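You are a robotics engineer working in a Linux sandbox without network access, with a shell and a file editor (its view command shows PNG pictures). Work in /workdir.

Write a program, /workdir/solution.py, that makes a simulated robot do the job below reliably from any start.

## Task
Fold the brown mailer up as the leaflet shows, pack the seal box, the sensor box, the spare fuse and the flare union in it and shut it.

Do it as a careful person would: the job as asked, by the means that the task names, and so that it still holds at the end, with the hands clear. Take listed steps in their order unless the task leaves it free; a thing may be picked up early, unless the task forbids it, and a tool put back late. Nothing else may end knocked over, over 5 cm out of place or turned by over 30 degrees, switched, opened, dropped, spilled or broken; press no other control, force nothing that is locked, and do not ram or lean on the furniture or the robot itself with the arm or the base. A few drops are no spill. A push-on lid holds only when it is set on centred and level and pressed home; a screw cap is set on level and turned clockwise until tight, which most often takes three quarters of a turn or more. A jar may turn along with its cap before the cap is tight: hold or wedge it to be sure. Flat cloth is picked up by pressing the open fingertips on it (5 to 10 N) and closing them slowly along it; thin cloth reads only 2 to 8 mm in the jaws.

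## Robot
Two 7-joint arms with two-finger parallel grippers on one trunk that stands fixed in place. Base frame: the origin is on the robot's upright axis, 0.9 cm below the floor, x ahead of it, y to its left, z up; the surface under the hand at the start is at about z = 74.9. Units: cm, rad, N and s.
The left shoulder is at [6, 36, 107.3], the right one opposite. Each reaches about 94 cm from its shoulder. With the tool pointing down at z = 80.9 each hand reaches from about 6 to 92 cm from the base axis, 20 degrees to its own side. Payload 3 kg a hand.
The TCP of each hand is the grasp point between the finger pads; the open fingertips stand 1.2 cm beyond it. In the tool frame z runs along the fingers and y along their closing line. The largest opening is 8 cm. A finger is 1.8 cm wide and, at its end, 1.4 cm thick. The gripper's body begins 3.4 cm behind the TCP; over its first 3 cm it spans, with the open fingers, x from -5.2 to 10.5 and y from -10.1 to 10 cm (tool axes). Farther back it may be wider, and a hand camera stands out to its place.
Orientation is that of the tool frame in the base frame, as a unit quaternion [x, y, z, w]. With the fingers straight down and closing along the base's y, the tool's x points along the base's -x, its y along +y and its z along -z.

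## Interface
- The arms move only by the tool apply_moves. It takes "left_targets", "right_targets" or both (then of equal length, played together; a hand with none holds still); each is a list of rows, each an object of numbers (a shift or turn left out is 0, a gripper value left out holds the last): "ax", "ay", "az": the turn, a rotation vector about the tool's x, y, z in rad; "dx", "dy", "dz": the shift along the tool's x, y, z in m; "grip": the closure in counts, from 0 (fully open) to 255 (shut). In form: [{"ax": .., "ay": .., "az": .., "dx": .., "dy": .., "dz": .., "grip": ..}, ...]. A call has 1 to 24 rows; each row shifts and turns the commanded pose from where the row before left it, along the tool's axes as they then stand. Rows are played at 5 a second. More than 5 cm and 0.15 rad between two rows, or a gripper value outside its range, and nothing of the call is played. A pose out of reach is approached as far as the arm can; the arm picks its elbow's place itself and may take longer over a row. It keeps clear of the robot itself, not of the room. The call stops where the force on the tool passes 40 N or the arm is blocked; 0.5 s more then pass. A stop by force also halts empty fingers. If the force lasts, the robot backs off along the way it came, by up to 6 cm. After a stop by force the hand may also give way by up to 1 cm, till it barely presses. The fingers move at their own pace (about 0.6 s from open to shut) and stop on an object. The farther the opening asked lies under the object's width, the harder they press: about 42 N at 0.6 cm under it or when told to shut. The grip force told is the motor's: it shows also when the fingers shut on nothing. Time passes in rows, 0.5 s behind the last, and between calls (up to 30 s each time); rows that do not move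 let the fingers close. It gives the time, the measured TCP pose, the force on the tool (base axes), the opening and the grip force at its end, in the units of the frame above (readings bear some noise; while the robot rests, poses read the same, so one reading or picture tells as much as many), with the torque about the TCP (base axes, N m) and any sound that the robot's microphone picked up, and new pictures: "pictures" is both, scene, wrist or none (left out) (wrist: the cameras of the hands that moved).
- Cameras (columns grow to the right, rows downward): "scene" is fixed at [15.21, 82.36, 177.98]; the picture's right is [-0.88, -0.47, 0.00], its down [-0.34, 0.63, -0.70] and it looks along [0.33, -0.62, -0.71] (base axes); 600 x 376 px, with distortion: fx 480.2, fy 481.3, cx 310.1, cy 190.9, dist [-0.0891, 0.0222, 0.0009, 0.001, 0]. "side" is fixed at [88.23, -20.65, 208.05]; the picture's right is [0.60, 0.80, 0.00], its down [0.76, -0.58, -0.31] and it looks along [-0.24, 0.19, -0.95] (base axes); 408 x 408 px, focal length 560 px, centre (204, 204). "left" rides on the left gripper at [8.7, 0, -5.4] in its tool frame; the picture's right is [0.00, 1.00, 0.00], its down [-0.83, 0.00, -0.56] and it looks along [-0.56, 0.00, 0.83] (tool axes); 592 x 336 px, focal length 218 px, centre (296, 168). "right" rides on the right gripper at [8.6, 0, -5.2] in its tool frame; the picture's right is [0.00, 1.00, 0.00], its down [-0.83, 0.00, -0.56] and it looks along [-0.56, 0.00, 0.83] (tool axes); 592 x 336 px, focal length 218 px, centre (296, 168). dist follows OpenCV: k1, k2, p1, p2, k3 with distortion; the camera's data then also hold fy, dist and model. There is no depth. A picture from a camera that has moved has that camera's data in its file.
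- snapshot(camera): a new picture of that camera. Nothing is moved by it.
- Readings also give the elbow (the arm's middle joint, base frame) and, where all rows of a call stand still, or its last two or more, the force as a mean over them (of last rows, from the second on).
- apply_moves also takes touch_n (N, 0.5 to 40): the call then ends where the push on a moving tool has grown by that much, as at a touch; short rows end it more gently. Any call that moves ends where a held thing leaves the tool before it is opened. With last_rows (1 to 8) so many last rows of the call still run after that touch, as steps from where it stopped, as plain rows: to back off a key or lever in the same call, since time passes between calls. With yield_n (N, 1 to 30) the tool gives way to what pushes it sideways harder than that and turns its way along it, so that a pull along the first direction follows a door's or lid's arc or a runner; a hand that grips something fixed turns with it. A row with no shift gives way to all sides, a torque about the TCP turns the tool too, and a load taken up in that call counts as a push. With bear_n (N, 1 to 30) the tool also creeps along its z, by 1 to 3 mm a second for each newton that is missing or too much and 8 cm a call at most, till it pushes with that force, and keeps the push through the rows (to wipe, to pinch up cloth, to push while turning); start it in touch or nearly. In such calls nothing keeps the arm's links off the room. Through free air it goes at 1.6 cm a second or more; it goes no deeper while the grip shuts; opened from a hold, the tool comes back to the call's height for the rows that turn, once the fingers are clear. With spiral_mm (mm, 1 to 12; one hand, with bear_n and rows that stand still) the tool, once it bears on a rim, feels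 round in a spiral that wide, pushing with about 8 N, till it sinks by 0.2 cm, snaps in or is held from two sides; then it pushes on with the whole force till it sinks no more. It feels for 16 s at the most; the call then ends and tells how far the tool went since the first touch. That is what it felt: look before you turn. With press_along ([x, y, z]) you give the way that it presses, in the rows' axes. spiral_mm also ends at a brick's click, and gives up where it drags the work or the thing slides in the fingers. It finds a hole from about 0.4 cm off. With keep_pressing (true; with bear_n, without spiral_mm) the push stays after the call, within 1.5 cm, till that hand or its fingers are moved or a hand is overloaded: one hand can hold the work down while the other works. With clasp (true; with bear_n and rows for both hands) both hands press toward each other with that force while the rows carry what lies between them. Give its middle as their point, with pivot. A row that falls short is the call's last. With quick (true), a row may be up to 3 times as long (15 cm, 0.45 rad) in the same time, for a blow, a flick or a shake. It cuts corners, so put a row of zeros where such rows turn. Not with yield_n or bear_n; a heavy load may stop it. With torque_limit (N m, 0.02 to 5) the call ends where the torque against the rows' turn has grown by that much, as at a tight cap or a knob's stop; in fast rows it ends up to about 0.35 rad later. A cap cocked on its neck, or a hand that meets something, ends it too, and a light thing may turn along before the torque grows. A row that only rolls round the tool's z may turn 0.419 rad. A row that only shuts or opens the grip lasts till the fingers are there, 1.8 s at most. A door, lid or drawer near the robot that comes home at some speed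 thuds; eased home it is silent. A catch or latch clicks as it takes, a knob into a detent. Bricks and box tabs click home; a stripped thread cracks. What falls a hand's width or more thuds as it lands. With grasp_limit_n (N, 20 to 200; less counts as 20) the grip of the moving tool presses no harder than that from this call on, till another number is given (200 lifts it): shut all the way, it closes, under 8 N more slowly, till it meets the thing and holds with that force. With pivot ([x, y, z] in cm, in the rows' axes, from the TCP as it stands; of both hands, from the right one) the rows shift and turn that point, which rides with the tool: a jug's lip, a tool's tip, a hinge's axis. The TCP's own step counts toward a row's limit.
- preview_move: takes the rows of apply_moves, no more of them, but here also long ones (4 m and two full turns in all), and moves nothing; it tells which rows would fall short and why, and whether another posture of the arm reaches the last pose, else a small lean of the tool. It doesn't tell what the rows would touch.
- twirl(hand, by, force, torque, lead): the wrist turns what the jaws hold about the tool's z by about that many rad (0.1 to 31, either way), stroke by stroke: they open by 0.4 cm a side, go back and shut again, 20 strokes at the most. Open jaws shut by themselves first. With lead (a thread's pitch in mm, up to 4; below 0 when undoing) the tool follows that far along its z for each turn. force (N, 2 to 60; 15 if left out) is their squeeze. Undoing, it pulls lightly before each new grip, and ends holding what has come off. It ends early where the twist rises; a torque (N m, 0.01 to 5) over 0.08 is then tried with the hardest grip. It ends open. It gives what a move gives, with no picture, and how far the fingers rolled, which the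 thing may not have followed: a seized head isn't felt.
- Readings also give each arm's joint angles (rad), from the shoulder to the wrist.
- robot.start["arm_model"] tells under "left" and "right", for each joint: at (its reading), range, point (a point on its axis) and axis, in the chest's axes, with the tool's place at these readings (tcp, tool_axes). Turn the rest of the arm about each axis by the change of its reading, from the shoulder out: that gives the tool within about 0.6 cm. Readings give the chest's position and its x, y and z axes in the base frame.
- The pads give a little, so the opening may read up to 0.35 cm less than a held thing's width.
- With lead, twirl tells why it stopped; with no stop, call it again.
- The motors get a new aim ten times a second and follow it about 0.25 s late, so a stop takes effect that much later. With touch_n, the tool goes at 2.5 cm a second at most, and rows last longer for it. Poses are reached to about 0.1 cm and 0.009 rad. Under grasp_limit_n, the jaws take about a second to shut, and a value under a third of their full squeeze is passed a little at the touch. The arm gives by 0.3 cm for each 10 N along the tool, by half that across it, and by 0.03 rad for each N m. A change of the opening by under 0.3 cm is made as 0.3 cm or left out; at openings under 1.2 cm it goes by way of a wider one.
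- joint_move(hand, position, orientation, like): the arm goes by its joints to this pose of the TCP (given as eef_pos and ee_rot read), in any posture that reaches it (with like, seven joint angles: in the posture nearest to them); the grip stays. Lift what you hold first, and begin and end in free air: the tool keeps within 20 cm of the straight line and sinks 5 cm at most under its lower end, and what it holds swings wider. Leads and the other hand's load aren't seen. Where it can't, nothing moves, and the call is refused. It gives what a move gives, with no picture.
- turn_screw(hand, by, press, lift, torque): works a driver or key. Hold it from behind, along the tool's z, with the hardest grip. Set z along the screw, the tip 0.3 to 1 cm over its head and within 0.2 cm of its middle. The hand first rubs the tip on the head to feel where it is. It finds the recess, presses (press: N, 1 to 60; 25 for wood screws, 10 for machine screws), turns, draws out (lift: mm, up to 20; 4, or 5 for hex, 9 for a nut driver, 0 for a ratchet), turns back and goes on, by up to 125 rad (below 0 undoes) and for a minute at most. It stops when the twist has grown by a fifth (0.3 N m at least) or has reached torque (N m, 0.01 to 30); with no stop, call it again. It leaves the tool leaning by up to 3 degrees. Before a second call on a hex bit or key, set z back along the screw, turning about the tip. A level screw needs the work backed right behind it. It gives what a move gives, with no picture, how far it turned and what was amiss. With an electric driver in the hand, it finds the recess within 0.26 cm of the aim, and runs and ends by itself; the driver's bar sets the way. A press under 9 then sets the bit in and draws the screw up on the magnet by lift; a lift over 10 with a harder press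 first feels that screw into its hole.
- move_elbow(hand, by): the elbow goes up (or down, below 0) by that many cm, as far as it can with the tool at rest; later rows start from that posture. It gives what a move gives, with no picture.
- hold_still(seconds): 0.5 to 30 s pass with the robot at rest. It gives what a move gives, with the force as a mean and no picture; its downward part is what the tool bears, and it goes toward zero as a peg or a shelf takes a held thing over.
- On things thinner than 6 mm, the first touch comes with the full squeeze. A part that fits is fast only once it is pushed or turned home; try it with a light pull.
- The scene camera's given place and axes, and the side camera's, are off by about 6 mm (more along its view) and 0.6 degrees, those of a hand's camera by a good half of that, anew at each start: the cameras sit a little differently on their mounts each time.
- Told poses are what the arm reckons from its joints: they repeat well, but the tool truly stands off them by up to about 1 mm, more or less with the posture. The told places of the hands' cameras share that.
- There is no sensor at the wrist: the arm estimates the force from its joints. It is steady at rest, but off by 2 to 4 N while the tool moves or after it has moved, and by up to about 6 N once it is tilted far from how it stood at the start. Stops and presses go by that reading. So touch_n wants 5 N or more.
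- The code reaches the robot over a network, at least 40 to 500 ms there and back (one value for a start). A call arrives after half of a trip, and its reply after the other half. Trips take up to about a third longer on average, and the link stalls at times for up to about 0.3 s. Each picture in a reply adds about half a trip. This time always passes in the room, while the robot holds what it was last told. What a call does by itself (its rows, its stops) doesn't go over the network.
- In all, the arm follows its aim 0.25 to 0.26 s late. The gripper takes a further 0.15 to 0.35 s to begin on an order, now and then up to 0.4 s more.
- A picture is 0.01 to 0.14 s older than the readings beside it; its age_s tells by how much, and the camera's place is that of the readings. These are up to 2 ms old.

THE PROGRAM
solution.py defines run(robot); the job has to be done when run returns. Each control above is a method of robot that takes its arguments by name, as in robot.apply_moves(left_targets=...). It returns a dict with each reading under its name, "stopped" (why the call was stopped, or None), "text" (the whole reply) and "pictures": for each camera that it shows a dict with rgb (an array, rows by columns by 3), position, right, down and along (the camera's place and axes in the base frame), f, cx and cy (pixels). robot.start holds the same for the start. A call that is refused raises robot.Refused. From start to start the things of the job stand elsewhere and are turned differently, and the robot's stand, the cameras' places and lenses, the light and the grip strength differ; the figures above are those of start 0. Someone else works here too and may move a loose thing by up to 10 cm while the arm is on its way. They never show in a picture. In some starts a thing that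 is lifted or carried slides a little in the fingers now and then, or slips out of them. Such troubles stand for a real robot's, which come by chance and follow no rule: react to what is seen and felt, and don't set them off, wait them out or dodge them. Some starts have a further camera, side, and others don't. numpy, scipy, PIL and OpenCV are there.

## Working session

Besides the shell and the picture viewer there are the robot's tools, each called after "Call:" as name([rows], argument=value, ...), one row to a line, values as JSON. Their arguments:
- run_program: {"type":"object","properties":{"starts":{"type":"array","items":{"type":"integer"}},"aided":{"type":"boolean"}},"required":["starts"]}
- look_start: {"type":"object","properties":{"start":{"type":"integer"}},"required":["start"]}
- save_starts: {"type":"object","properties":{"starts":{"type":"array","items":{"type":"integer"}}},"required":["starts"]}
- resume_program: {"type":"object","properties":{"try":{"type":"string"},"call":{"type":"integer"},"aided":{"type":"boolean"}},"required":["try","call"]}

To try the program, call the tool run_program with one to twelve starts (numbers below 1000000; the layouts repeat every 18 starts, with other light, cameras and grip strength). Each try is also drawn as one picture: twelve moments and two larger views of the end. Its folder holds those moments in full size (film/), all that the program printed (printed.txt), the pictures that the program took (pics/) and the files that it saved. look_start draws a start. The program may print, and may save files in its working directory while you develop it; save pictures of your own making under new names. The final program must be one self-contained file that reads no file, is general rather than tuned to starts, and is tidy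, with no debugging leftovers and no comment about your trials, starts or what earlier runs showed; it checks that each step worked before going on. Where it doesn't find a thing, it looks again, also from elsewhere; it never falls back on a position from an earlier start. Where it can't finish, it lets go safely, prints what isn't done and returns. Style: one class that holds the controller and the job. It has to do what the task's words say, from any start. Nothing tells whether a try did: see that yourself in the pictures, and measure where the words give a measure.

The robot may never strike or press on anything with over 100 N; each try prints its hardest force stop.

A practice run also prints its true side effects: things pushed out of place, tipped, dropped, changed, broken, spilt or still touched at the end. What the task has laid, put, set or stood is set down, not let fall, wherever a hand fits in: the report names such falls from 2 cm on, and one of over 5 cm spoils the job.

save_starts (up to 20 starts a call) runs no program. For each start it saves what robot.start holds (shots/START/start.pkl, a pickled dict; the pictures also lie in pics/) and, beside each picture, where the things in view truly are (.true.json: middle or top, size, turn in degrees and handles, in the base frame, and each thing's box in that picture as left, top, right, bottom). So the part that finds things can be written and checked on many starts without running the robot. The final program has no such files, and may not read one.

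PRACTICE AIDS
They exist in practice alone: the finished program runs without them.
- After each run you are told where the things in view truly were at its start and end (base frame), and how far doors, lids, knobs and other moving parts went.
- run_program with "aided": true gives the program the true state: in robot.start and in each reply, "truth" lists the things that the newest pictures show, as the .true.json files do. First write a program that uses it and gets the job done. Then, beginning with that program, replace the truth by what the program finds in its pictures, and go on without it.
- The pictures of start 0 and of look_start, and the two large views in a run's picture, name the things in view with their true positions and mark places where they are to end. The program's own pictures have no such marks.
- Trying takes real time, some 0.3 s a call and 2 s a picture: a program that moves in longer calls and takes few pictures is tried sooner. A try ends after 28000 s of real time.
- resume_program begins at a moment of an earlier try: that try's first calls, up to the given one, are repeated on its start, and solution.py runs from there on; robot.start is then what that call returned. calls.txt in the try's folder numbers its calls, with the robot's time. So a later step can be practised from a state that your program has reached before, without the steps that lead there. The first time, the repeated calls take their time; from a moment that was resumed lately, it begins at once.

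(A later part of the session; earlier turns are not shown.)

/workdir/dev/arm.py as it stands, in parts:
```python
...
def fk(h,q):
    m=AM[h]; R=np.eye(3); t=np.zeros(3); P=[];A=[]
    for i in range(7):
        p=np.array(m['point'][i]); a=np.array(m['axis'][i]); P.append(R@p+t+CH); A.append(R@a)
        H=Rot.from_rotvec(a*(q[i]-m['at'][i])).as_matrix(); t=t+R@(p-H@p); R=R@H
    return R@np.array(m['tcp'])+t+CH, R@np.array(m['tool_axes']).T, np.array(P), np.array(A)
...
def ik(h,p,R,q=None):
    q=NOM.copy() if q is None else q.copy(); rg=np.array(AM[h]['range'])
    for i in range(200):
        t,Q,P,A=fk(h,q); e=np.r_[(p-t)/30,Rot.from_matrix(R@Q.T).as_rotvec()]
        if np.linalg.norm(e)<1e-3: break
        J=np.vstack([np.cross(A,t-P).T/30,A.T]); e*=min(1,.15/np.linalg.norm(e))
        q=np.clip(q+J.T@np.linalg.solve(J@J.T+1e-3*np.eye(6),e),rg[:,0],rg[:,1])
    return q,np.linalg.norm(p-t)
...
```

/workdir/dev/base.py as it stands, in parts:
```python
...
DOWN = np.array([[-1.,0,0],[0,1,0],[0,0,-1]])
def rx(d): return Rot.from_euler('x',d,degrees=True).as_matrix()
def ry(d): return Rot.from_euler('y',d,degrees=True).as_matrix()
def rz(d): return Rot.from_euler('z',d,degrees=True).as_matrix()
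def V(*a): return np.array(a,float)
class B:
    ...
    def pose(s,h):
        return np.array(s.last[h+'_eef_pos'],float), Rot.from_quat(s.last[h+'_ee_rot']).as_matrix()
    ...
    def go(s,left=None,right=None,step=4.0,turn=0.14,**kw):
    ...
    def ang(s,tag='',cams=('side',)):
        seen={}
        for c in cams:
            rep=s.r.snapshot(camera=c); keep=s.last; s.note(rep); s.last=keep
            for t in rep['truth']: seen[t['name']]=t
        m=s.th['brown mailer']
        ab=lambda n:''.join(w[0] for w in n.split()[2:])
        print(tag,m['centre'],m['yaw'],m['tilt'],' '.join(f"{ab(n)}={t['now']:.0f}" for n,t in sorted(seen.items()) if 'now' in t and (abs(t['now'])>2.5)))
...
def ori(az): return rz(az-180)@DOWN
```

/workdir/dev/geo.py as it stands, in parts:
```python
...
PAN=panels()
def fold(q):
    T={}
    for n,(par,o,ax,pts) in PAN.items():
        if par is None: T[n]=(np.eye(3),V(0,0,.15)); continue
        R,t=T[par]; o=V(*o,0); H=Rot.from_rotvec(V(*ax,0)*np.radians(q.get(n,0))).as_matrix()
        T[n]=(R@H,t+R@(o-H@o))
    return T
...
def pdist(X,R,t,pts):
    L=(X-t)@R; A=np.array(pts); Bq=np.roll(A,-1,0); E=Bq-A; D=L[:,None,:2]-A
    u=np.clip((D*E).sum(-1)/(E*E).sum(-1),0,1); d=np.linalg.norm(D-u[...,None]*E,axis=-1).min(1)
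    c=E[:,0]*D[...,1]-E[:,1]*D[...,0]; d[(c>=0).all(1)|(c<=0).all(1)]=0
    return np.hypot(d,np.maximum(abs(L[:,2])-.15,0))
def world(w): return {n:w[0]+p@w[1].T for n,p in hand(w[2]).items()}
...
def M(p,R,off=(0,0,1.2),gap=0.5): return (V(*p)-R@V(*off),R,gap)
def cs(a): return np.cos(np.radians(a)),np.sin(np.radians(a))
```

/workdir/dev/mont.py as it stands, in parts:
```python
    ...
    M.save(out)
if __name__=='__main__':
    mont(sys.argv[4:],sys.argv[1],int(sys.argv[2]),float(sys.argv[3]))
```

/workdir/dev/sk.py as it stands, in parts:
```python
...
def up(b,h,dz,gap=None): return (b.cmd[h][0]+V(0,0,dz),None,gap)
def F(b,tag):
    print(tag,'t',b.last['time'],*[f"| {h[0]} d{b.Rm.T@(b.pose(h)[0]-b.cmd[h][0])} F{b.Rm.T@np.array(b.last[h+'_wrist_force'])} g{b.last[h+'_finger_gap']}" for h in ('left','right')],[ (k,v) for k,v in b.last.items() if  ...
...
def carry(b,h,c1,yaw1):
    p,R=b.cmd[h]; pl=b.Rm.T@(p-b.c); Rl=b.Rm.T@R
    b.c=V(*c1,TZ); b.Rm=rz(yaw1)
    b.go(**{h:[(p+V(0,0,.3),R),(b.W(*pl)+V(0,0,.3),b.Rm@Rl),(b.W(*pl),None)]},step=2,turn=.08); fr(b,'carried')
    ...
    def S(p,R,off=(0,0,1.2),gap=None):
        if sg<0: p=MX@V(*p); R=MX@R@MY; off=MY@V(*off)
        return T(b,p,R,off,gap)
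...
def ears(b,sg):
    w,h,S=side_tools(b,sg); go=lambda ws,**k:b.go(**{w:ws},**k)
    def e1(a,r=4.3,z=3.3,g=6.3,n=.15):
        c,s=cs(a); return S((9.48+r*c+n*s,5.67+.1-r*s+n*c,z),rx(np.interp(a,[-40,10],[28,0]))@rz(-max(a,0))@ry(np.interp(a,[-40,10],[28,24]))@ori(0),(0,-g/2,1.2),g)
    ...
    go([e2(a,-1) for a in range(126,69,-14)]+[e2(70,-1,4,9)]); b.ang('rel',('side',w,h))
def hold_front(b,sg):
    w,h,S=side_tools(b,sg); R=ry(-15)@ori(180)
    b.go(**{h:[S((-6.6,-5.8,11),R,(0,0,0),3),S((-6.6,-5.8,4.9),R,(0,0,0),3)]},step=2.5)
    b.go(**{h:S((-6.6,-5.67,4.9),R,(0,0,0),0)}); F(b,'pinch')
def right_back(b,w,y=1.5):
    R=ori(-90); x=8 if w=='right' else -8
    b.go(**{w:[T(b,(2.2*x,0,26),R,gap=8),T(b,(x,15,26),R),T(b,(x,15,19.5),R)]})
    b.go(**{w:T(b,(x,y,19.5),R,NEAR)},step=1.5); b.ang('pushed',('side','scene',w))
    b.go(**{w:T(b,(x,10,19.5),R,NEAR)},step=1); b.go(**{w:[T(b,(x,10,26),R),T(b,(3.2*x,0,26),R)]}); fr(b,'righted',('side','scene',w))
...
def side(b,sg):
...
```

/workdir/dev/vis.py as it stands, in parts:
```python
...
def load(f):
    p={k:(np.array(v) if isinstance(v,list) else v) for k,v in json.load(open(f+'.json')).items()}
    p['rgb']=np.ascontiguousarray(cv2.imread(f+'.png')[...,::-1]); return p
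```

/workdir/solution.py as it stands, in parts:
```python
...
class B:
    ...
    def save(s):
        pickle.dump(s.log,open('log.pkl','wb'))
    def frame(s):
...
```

```bash
cd /workdir && cat >> dev/geo.py <<'E'
def clear(w,q,skip=(),only=None):
    T=fold(q); best=(9,'')
    for hn,X in world(w).items():
        for n,(R,t) in T.items():
            if (hn,n) in skip or (only and n not in only): continue
            best=min(best,(pdist(X,R,t,PAN[n][3]).min(),hn+'/'+n))
        best=min(best,(X[:,2].min()-.3,hn+'/table'))
    return best
import functools
hand=functools.lru_cache(None)(hand)
E
cat > /tmp/c1.py <<'E'
import sys; sys.path.insert(0,'/workdir/dev')
from geo import *
def e1(a,y,tl,r=4.4,z=3.4):
    c,s=cs(a); n=.15+.75*abs(cs(a+y)[0])+.9*abs(cs(a+y)[1])
    return M((9.48+r*c+n*s,5.72-r*s+n*c,z),rz(y)@ry(tl)@ori(0),(0,4.7,1.2),8)
for a,ys in ((-40,(20,40,60)),(-20,(0,20,40)),(0,(-20,0,20)),(20,(-60,-40,-20)),(45,(-90,-75,-60)),(90,(-100,-90)),(150,(-110,-100,-90))):
    out=[]
    for y in ys:
        for tl in (22,27,33):
            d=min(clear(e1(a,y,tl),dict(fw=90,bw=bw,rfe=-10,rbe=max(a,-20)),{('f+','rbe')},('rlw','l','fw','rfe','rbe','bw')) for bw in (85,93))
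            out.append(f'{y},{tl}:{d[0]:.1f}{d[1]}')
    print(a,' '.join(out))
E
python3 /tmp/c1.py
```

```text
-40 20,22:0.0body/rlw 20,27:0.5body/rlw 20,33:1.3body/rlw 40,22:0.9body/rlw 40,27:1.5body/rlw 40,33:2.3body/rlw 60,22:1.9sbox/l 60,27:2.4sbox/l 60,33:2.6cam/table
-20 0,22:0.0body/rlw 0,27:0.6body/rlw 0,33:1.4body/rlw 20,22:0.5body/rlw 20,27:1.2body/rlw 20,33:1.9body/rlw 40,22:1.0body/rlw 40,27:1.7body/rlw 40,33:2.4body/rlw
0 -20,22:0.0body/rlw -20,27:0.6body/rlw -20,33:1.4body/rlw 0,22:0.6body/rlw 0,27:1.3body/rlw 0,33:2.0body/rlw 20,22:0.7body/rlw 20,27:1.3body/rlw 20,33:2.0body/rlw
20 -60,22:0.2body/rlw -60,27:0.8body/rlw -60,33:1.5body/rlw -40,22:0.5body/rlw -40,27:1.1body/rlw -40,33:1.8body/rlw -20,22:0.6body/rlw -20,27:1.2sbox/rlw -20,33:1.3sbox/rlw
45 -90,22:1.4body/rlw -90,27:1.9body/rlw -90,33:1.8cam/rfe -75,22:1.7body/rlw -75,27:2.2body/rlw -75,33:2.4sbox/rlw -60,22:1.0sbox/rlw -60,27:1.3sbox/rlw -60,33:1.8sbox/rlw
90 -100,22:1.6sbox/rlw -100,27:2.2sbox/rlw -100,33:2.1body/fw -90,22:1.1sbox/rlw -90,27:1.7cam/rfe -90,33:1.6cam/rfe
150 -110,22:0.7body/l -110,27:1.1body/l -110,33:1.6body/rfe -100,22:0.5sbox/rlw -100,27:1.2sbox/rlw -100,33:1.9cam/fw -90,22:0.0sbox/rlw -90,27:0.6sbox/rlw -90,33:0.9cam/rfe
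```

```bash
cd /workdir && python3 - <<'E'
s=open('dev/sk.py').read()
i=s.index("    def e1(a,r=4.3"); j=s.index("def hold_front")
s=s[:i]+'''    def e1(a,r=4.3,z=3.4):
        y=np.interp(a,[-40,0,20,45,90],[20,0,-40,-75,-100])
        c,s=cs(a); n=.15+.75*abs(cs(a+y)[0])+.9*abs(cs(a+y)[1])
        return S((9.48+r*c+n*s,5.72-r*s+n*c,z),rz(y)@ry(33)@ori(0),(0,4.7,1.2),8)
    def out(w,dx,dz,dy=0): return (w[0]+b.Rm@V(dx*sg,dy,dz),*w[1:])
    go([out(e1(-38),9,8),out(e1(-38),4,0),e1(-38)],step=2.5)
    go([e1(a) for a in range(-30,151,10)]+[e1(156)],step=1,turn=.1); F(b,'be155'); b.ang('be155',('side',w,h))
    b.r.hold_still(seconds=12)
    go([e1(a) for a in range(140,69,-14)]+[out(e1(70),1,5,-1)]); b.ang('rel',('side','scene',w,h))
    def e2(a,r=4.0,z=2.6):
        c,s=cs(a); n=.15+.7*abs(s)+.9*abs(c); return S((9.48+r*c+n*s,-(5.77-r*s+n*c),z),rx(10)@ori(-90),(0,4.7,1.2),8)
    go([e2(-55,4.5,9),e2(-55)],step=3)
    go([e2(a) for a in range(-42,139,10)],step=1); F(b,'fe'); b.ang('fe',(w,h))
    b.r.hold_still(seconds=12)
    go([e2(a) for a in range(126,69,-14)]+[e2(70,4,9)]); b.ang('rel',(w,h))
'''+s[j:]
open('dev/sk.py','w').write(s)
E
cat > dev/e9.py <<'E'
def job(b):
    hold_front(b,1); carry(b,'left',(57,2),-90)
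    b.go(left=up(b,'left',-.3))
    ears(b,1); right_back(b,'right',3); side(b,1)
E
cat dev/base.py dev/sk.py dev/e9.py > solution.py
```

```text
(no output)
```

Call:
resume_program(try="021_start3", call=79, aided=true)

```text
start 3: the program ran to its end; ended at 156 s after 2 calls; force stops 1, the hardest at 44 N; side effects: none; picture: runs/022_start3/film.png
truly, at the start (base frame, cm): brown mailer middle [54.8, 4.7, 74.9], turned -79.0 degrees; seal box middle [71.0, 32.1, 75.7], turned 94.0 degrees; brown mailer inside top [55.2, 4.8, 75.1], turned -79.0 degrees; sensor box middle [61.3, 31.8, 75.7], turned 139.0 degrees; spare fuse middle [48.9, -26.6, 76.0], turned 58.0 degrees; flare union middle [68.4, -32.4, 75.7], turned 119.0 degrees; brown mailer left wall top middle [51.8, 20.5, 74.9], turned to 0.0 degrees (shut 90.0, open 0.0); brown mailer right inner wall middle [58.3, -14.2, 74.9], turned to 0.0 degrees (shut 90.0, open 0.0); brown mailer left inner wall middle [51.2, 23.7, 74.9], turned to 0.0 degrees (shut 90.0, open 0.0); brown mailer left outer wall middle [52.4, 17.3, 74.9], turned to -0.0 degrees (shut 90.0, open 0.0); brown mailer right wall top middle [57.7, -11.1, 74.9], turned to 0.0 degrees (shut 90.0, open 0.0); brown mailer left front ear middle [44.2, 15.0, 74.9], turned to -0.0 degrees (shut 90.0, open 0.0); brown mailer right outer wall middle [57.1, -7.8, 74.9], turned to -0.0 degrees (shut 90.0, open 0.0); brown mailer right front ear middle [48.7, -8.6, 74.9], turned to -0.0 degrees (shut 90.0, open 0.0); brown mailer left back ear middle [60.9, 18.1, 74.9], turned to 0.0 degrees (shut 90.0, open 0.0); brown mailer right back ear middle [65.3, -5.5, 74.9], turned to 0.0 degrees (shut 90.0, open 0.0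)
truly, at the end (base frame, cm): brown mailer middle [48.4, -4.6, 74.9], turned -140.0 degrees; seal box middle [71.0, 32.1, 75.7], turned 94.0 degrees; brown mailer inside top [48.6, -5.0, 75.1], turned -140.0 degrees; sensor box middle [61.3, 31.8, 75.7], turned 139.0 degrees; spare fuse middle [48.8, -26.9, 76.0], turned 59.0 degrees; flare union middle [68.4, -32.4, 75.7], turned 119.0 degrees; brown mailer left front ear middle [52.7, 8.2, 77.7], turned to -35.4 degrees (shut 90.0, open 0.0); brown mailer left outer wall middle [58.2, 3.5, 74.9], turned to 0.3 degrees (shut 90.0, open 0.0); brown mailer left wall top middle [60.8, 5.6, 75.0], turned to 0.2 degrees (shut 90.0, open 0.0); brown mailer left lid wing middle [59.6, -1.2, 86.3], turned to -0.7 degrees (shut 90.0, open 0.0); brown mailer left inner wall middle [63.3, 7.7, 75.0], turned to 0.2 degrees (shut 90.0, open 0.0); brown mailer front wall middle [44.7, -0.3, 77.9], turned to 88.9 degrees (shut 90.0, open 0.0); brown mailer left back ear middle [61.5, -1.9, 77.8], turned to -19.0 degrees (shut 90.0, open 0.0); brown mailer lid middle [51.3, -8.1, 86.3], turned to 4.5 degrees (shut 90.0, open 0.0); brown mailer tuck flap middle [50.5, -7.2, 94.2], turned to 1.1 degrees (shut 90.0, open 0.0); brown mailer right lid wing middle [42.9, -15.0, 86.3], turned to 0.0 degrees (shut 90.0, open 0.0)
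truly, parts that move: brown mailer left wall top turns from 90 (shut) to 0 (open) degrees: 0 at the start, -0.2 to 0.2 on the way, 0.2 at the end; brown mailer right inner wall turns from 90 (shut) to 0 (open) degrees: 0 at the start, 0 to 0 on the way, 0 at the end; brown mailer left inner wall turns from 90 (shut) to 0 (open) degrees: 0 at the start, 0 to 0.3 on the way, 0.2 at the end; brown mailer left outer wall turns from 90 (shut) to 0 (open) degrees: -0 at the start, -0 to 0.3 on the way, 0.3 at the end; brown mailer right wall top turns from 90 (shut) to 0 (open) degrees: 0 at the start, 0 to 0 on the way, -0 at the end; brown mailer left front ear turns from 90 (shut) to 0 (open) degrees: -0 at the start, -63.7 to -0 on the way, -35.4 at the end; brown mailer right outer wall turns from 90 (shut) to 0 (open) degrees: -0 at the start, -0.1 to 0.4 on the way, 0 at the end; brown mailer right front ear turns from 90 (shut) to 0 (open) degrees: -0 at the start, -63.1 to -0 on the way, -34.8 at the end
begin [52.9, 2.2, 74.9] -125.0 0 bw=93 fw=88 lbe=-26 lfe=-35
   >> 156.0 ['stops so far: 1, the hardest at 44 N']
STOP stopped in row 9 (left hand): the force on the tool passed its limit at 44 N (the readings are from after the stop); the commanded pose is now the measured one
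```

```bash
cd /workdir && sed -i "s/\[S((-6.6,-5.8,11),R,(0,0,0),3),/[S((-20,-8,12),R,(0,0,0),3),S((-6.6,-8,11),R,(0,0,0),3),S((-6.6,-5.8,9),R,(0,0,0),3),/" dev/sk.py && cat dev/base.py dev/sk.py dev/e9.py > solution.py
```

```text
(no output)
```

Call:
resume_program(try="021_start3", call=79, aided=true)

```text
start 3: the program ran to its end; ended at 200 s after 20 calls; force stops 0; side effects: kit mailer front is still touched; kit mailer right front ear is still touched; picture: runs/023_start3/film.png
truly, at the start (base frame, cm): brown mailer middle [54.8, 4.7, 74.9], turned -79.0 degrees; seal box middle [71.0, 32.1, 75.7], turned 94.0 degrees; brown mailer inside top [55.2, 4.8, 75.1], turned -79.0 degrees; sensor box middle [61.3, 31.8, 75.7], turned 139.0 degrees; spare fuse middle [48.9, -26.6, 76.0], turned 58.0 degrees; flare union middle [68.4, -32.4, 75.7], turned 119.0 degrees; brown mailer left wall top middle [51.8, 20.5, 74.9], turned to 0.0 degrees (shut 90.0, open 0.0); brown mailer right inner wall middle [58.3, -14.2, 74.9], turned to 0.0 degrees (shut 90.0, open 0.0); brown mailer left inner wall middle [51.2, 23.7, 74.9], turned to 0.0 degrees (shut 90.0, open 0.0); brown mailer left outer wall middle [52.4, 17.3, 74.9], turned to -0.0 degrees (shut 90.0, open 0.0); brown mailer right wall top middle [57.7, -11.1, 74.9], turned to 0.0 degrees (shut 90.0, open 0.0); brown mailer left front ear middle [44.2, 15.0, 74.9], turned to -0.0 degrees (shut 90.0, open 0.0); brown mailer right outer wall middle [57.1, -7.8, 74.9], turned to -0.0 degrees (shut 90.0, open 0.0); brown mailer right front ear middle [48.7, -8.6, 74.9], turned to -0.0 degrees (shut 90.0, open 0.0); brown mailer left back ear middle [60.9, 18.1, 74.9],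 turned to 0.0 degrees (shut 90.0, open 0.0); brown mailer right back ear middle [65.3, -5.5, 74.9], turned to 0.0 degrees (shut 90.0, open 0.0)
truly, at the end (base frame, cm): brown mailer middle [57.0, 2.1, 74.9], turned -90.0 degrees; seal box middle [71.0, 32.1, 75.7], turned 94.0 degrees; brown mailer inside top [57.4, 2.1, 75.1], turned -90.0 degrees; sensor box middle [61.3, 31.8, 75.7], turned 139.0 degrees; flare union middle [68.4, -32.4, 75.7], turned 119.0 degrees; brown mailer right outer wall middle [57.0, -10.7, 74.9], turned to 0.3 degrees (shut 90.0, open 0.0); brown mailer right wall top middle [57.0, -14.0, 75.0], turned to 0.1 degrees (shut 90.0, open 0.0); brown mailer left front ear middle [49.9, 13.6, 77.7], turned to -35.0 degrees (shut 90.0, open 0.0); brown mailer right front ear middle [52.8, -5.4, 77.8], turned to 143.8 degrees (shut 90.0, open 0.0); brown mailer right back ear middle [60.5, -7.4, 78.0], turned to 89.7 degrees (shut 90.0, open 0.0); brown mailer front wall middle [51.4, 2.1, 77.9], turned to 89.8 degrees (shut 90.0, open 0.0); brown mailer right inner wall middle [57.0, -17.2, 75.0], turned to 0.2 degrees (shut 90.0, open 0.0); brown mailer left outer wall middle [57.0, 14.9, 74.9], turned to 0.1 degrees (shut 90.0, open 0.0); brown mailer right lid wing middle [63.6, -8.8, 86.4], turned to 0.0 degrees (shut 90.0, open 0.0); brown mailer left wall top middle [57.0, 18.2, 74.9], turned to -0.2 degrees (shut 90.0, open 0.0); brown mailer back wall middle [63.0, 2.1, 77.9], turned to 84.7 degrees (shut 90.0, open 0.0)
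truly, parts that move: brown mailer left wall top turns from 90 (shut) to 0 (open) degrees: 0 at the start, -0.2 to 0 on the way, -0.2 at the end; brown mailer right inner wall turns from 90 (shut) to 0 (open) degrees: 0 at the start, 0 to 0.2 on the way, 0.2 at the end; brown mailer left inner wall turns from 90 (shut) to 0 (open) degrees: 0 at the start, 0 to 0.2 on the way, 0.2 at the end; brown mailer left outer wall turns from 90 (shut) to 0 (open) degrees: -0 at the start, -0 to 0.1 on the way, 0.1 at the end; brown mailer right wall top turns from 90 (shut) to 0 (open) degrees: 0 at the start, 0 to 0.1 on the way, 0.1 at the end; brown mailer left front ear turns from 90 (shut) to 0 (open) degrees: -0 at the start, -35 to -0 on the way, -35 at the end; brown mailer right outer wall turns from 90 (shut) to 0 (open) degrees: -0 at the start, -0 to 0.3 on the way, 0.3 at the end; brown mailer right front ear turns from 90 (shut) to 0 (open) degrees: -0 at the start, -34.8 to 143.8 on the way, 143.8 at the end
begin [52.9, 2.2, 74.9] -125.0 0 bw=93 fw=88 lbe=-26 lfe=-35
pinch t 158.6 | l d[-0.03  0.03  0.02] F[-0.23 -2.11  2.7 ] g0.29 | r d[ 0.   -0.02  0.01] F[-0.02 -0.5  -1.2 ] g8.0 []
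carried [57.0, 2.0, 74.9] -90.0 0 bw=91 fw=90 lbe=-26 lfe=-35 rfe=-35
be155 t 176.3 | l d[0.04 0.07 0.29] F[-2.1 -1.9  9. ] g0.29 | r d[0.13 0.1  0.  ] F[-0.  -2.3 -1.1] g8.0 []
be155 [57.1, 2.0, 74.9] -90.0 0 bw=86 fw=90 lfe=-35 rbe=151 rfe=-35
rel [57.0, 2.0, 74.9] -90.0 0 bw=85 fw=90 lfe=-35 rbe=90 rfe=-35
['right hand out of reach, approached as far as the arm can: row 19 (row 19: joint 5, 6 at its end (1 is at the shoulder); short by 0.8 cm and 0.017 rad)']
```

```bash
cd /workdir && cat > dev/q.py <<'E'
import pickle,sys,numpy as np
np.set_printoptions(precision=2,suppress=True,linewidth=200)
L=pickle.load(open(f'runs/{sys.argv[1]}/log.pkl','rb')); h=sys.argv[2]
last=None
for r in L:
    if 'time' in r:
        q=np.array(r[h+'_joint angles'])
        if last is None or abs(q-last).max()>.2: print(r['time'],q,r[h+'_eef_pos'],r[h+'_elbow']); last=q
E
python3 dev/q.py 023_start3 right; python3 dev/q.py 018_start3 right; python3 dev/q.py 019_start3 right
```

```text
153.3 [ 0.2  -0.22  0.02  2.46  0.01  0.9   0.22] [50.02, -25.96, 101.78] [7.1, -35.59, 139.9]
167.3 [ 0.12  0.9   0.21  1.49  0.54  0.89 -2.03] [71.02, -9.28, 79.26] [35.4, -30.82, 120.51]
172.8 [ 0.82  0.68 -0.35  1.93  2.67 -0.04 -2.24] [60.11, -15.71, 79.22] [25.79, -19.01, 127.0]
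176.3 [ 1.05  0.85 -0.4   1.74  2.52 -0.33 -1.57] [58.41, -8.73, 79.18] [23.0, -12.6, 122.43]
192.4 [ 1.09  0.59 -0.52  2.09  2.25 -0.1  -1.57] [57.56, -15.79, 84.2] [20.4, -17.0, 129.62]
195.8 [ 0.34  0.63  0.34  2.03  2.42 -0.46 -1.9 ] [47.06, -13.52, 78.51] [28.4, -25.01, 128.31]
200.4 [ 0.46  0.8   0.1   1.63  2.85 -0.57 -2.38] [54.84, -10.93, 78.52] [31.01, -22.61, 123.49]
133.7 [ 0.2  -0.22  0.02  2.46  0.01  0.89  0.21] [50.04, -25.99, 101.74] [7.1, -35.59, 139.9]
146.6 [ 0.17  0.58  0.21  2.09  0.71  0.43 -1.87] [60.07, -12.41, 79.05] [29.5, -30.09, 129.21]
149.7 [ 1.27  0.77 -0.58  2.11  1.02  0.11 -0.19] [57.97, -5.1, 79.03] [18.19, -11.59, 125.19]
154.1 [ 0.18  0.32  0.26  2.41  1.11  0.18 -1.71] [54.13, -16.94, 83.77] [22.81, -30.79, 134.8]
157.9 [ 0.93  0.67 -0.42  2.16  1.08 -0.01 -0.43] [61.86, -16.55, 79.74] [23.91, -17.52, 127.31]
161.2 [ 1.18  0.76 -0.54  2.13  1.03  0.05 -0.2 ] [59.55, -9.27, 78.74] [20.32, -12.81, 125.39]
180.6 [ 1.28  0.52 -0.62  2.47  1.03  0.2  -0.27] [48.06, -15.66, 78.43] [16.82, -16.69, 131.4]
184.9 [ 1.33  0.68 -0.69  2.23  0.93  0.36 -0.09] [53.45, -9.26, 78.42] [16.93, -12.99, 127.79]
200.9 [ 1.42  0.5  -0.9   2.36  0.78  0.41 -0.09] [53.98, -14.74, 84.82] [15.29, -17.38, 132.49]
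201.8 [ 1.42  0.5  -0.9   2.36  0.78  0.41 -0.09] [53.97, -14.74, 84.86] [15.29, -17.42, 132.5]
205.4 [ 1.03  0.87 -0.87  1.37  0.68  1.21  0.1 ] [71.97, -5.9, 95.52] [25.69, -15.71, 123.6]
207.9 [ 1.45  0.58 -1.05  1.92  0.61  0.99  0.13] [59.59, -5.89, 95.63] [15.59, -16.22, 131.41]
211.5 [ 1.16  0.76 -0.91  1.58  0.65  1.13  0.09] [67.82, -5.92, 95.42] [22.19, -15.19, 126.59]
213.9 [ 1.84  0.21 -1.64  2.22  0.26  0.95  0.05] [56.89, -23.45, 101.97] [12.29, -27.91, 138.3]
218.6 [ 0.71  0.63 -0.54  2.14  1.25  0.77 -2.38] [58.97, -23.47, 77.62] [27.21, -23.39, 128.71]
228.3 [ 1.57  0.64 -1.03  2.24  0.89  0.56 -0.1 ] [55.69, -10.71, 86.66] [13.1, -13.79, 130.2]
238.5 [ 1.43  0.83 -0.8   2.09  1.04  0.49 -0.1 ] [55.72, -5.8, 78.37] [15.6, -9.99, 124.53]
```

```bash
cd /workdir && cat > dev/replay.py <<'E'
import sys; sys.path.insert(0,'/workdir/dev')
from arm import *
import io,contextlib
def rows_of(run,src):
    L=pickle.load(open(f'/workdir/runs/{run}/log.pkl','rb')); it=iter(L[1:]); calls=[]
    class R:
        start=L[0]
        def apply_moves(s,**k):
            r=next(it); calls.append((k,r)); return r
        def snapshot(s,**k): return next(it)
        def joint_move(s,**k):
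            r=next(it); calls.append((None,r)); return r
        def hold_still(s,**k): pass
    g={}; exec(src.replace("pickle.dump(s.log,open('log.pkl','wb'))","pass"),g)
    with contextlib.redirect_stdout(io.StringIO()): g['run'](R())
    return L[0],calls
if __name__=='__main__':
    pickle.dump(rows_of(sys.argv[1],open('/workdir/solution.py').read()),open(f'/tmp/rows_{sys.argv[1]}.pkl','wb'))
E
python3 dev/replay.py 023_start3; cat > /tmp/k.py <<'E'
import sys; sys.path.insert(0,'/workdir/dev')
from arm import *
s0,calls=pickle.load(open('/tmp/rows_023_start3.pkl','rb')); prev=s0
for k,r in calls:
    for h in ('left','right'):
        if k and h+'_targets' in k:
            q=np.array(prev[h+'_joint angles']); p,R=fk(h,q)[:2]
            for w in k[h+'_targets']:
                p=p+R@V(w['dx'],w['dy'],w['dz'])*100; R=R@Rot.from_rotvec([w['ax'],w['ay'],w['az']]).as_matrix(); q,e=ik(h,p,R,q)
            print(h[0],r['time'],len(k[h+'_targets']),np.array(r[h+'_joint angles']),q-r[h+'_joint angles'])
    prev=r
E
python3 /tmp/k.py
```

```text
l 157.2 14 [-0.4   0.66  0.79  2.25 -0.41  0.52 -1.53] [ 0.01 -0.   -0.01  0.    0.01 -0.01 -0.01]
l 158.6 1 [-0.4   0.66  0.78  2.25 -0.41  0.52 -1.53] [-0.  0. -0.  0. -0.  0.  0.]
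l 161.3 10 [-0.19  0.56  0.62  2.35 -0.28  0.24 -0.96] [-0.  0.  0. -0.  0.  0.  0.]
l 162.6 1 [-0.19  0.56  0.62  2.35 -0.28  0.24 -0.96] [ 0.01  0.01 -0.01 -0.   -0.   -0.01  0.  ]
r 167.3 20 [ 0.12  0.9   0.21  1.49  0.54  0.89 -2.03] [ 0.03 -0.   -0.04 -0.    0.04  0.01 -0.02]
r 172.8 24 [ 0.82  0.68 -0.35  1.93  2.67 -0.04 -2.24] [-0.04 -0.    0.01 -0.02  0.16 -0.01 -0.19]
r 176.3 14 [ 1.05  0.85 -0.4   1.74  2.52 -0.33 -1.57] [ 0.05  0.03 -0.11 -0.05  0.34  0.   -0.33]
r 192.4 8 [ 1.09  0.59 -0.52  2.09  2.25 -0.1  -1.57] [-0.01  0.   -0.   -0.02  0.11 -0.   -0.12]
r 195.8 7 [ 0.34  0.63  0.34  2.03  2.42 -0.46 -1.9 ] [-0.02  0.    0.03  0.   -0.03 -0.01  0.02]
r 200.4 19 [ 0.46  0.8   0.1   1.63  2.85 -0.57 -2.38] [ 0.03  0.02 -0.02 -0.03  0.02 -0.   -0.  ]
```

```bash
cd /workdir
cat >> dev/arm.py <<'E'
def swivel(h,q,deg):
    p,R=fk(h,q)[:2]; n=int(abs(deg)/3)+1
    for i in range(n):
        t,Q,P,A=fk(h,q); J=np.vstack([np.cross(A,t-P).T/30,A.T]); N=np.linalg.svd(J)[2][-1]
        ax=(P[4]-P[0])/np.linalg.norm(P[4]-P[0]); tang=np.cross(ax,P[3]-P[0])
        rate=(np.cross(A[:3],P[3]-P[:3]).T@N[:3])@tang/(tang@tang)*(1 if h=='right' else -1)
        q=ik(h,p,R,q+N*np.clip(np.radians(deg/n)/rate,-.3,.3))[0]
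    return q
E
cat > /tmp/k.py <<'E'
import sys; sys.path.insert(0,'/workdir/dev')
from arm import *
s0,calls=pickle.load(open('/tmp/rows_023_start3.pkl','rb'))
h='right'; p,R=fk(h,np.array(s0[h+'_joint angles']))[:2]; path=[]
for k,r in calls:
    for w in (k or {}).get(h+'_targets',[]):
        p=p+R@V(w['dx'],w['dy'],w['dz'])*100; R=R@Rot.from_rotvec([w['ax'],w['ay'],w['az']]).as_matrix(); path.append((p,R))
q0=ik(h,V(60,-28,97),DOWN)[0]
for sw in (0,15,30,45,60,75):
    q=swivel(h,q0,sw); Q=[q]
    for p,R in path[6:]: Q.append(ik(h,p,R,Q[-1])[0])
    Q=np.array(Q); print(sw,Q[0],fk(h,Q[0])[2][3],'\n   ',Q.min(0),Q.max(0),fk(h,Q[-1])[2][3])
E
python3 /tmp/k.py
```

```text
0 [ 0.16  0.12 -0.01  2.2   0.    0.83  0.15] [ 17.85 -34.2  137.68] 
    [-0.43  0.12 -1.07  1.49  0.   -0.58 -2.04] [1.74 1.01 1.   2.56 1.68 1.01 0.15] [ 16.88 -12.28 126.93]
15 [-0.91  0.25  1.08  2.19 -0.29  0.85  0.35] [ 18.89 -40.67 136.94] 
    [-1.06  0.25 -0.94  1.48 -0.67 -0.4  -1.48] [1.58 1.33 1.27 2.59 0.9  1.04 0.35] [ 19.23 -15.12 128.64]
30 [-1.13  0.47  1.34  2.17 -0.58  0.95  0.55] [ 20.13 -47.07 134.58] 
    [-1.15  0.47  0.46  1.46 -2.11 -0.07 -1.36] [-0.32  1.49  1.4   2.52 -0.58  1.14  2.08] [ 32.31 -41.12 125.95]
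45 [-1.19  0.71  1.46  2.14 -0.82  1.08  0.7 ] [ 21.46 -52.62 130.78] 
    [-1.19  0.71  0.99  1.44 -2.16  0.36 -1.31] [-0.6   1.59  1.48  2.48 -0.82  1.21  1.93] [ 33.98 -49.38 117.53]
60 [-1.21  0.94  1.55  2.12 -1.02  1.25  0.81] [ 22.87 -57.   125.76] 
    [-1.21  0.94  1.17  1.43 -2.27  0.61 -1.27] [-0.62  1.69  1.55  2.49 -1.02  1.37  1.79] [ 33.72 -53.2  108.85]
75 [-1.19  1.18  1.64  2.1  -1.2   1.44  0.89] [ 24.33 -59.93 119.86] 
    [-1.19  1.18  1.22  1.43 -2.31  0.68 -1.25] [-0.62  1.73  1.64  2.49 -1.17  1.44  1.74] [ 33.32 -53.82 105.81]
```

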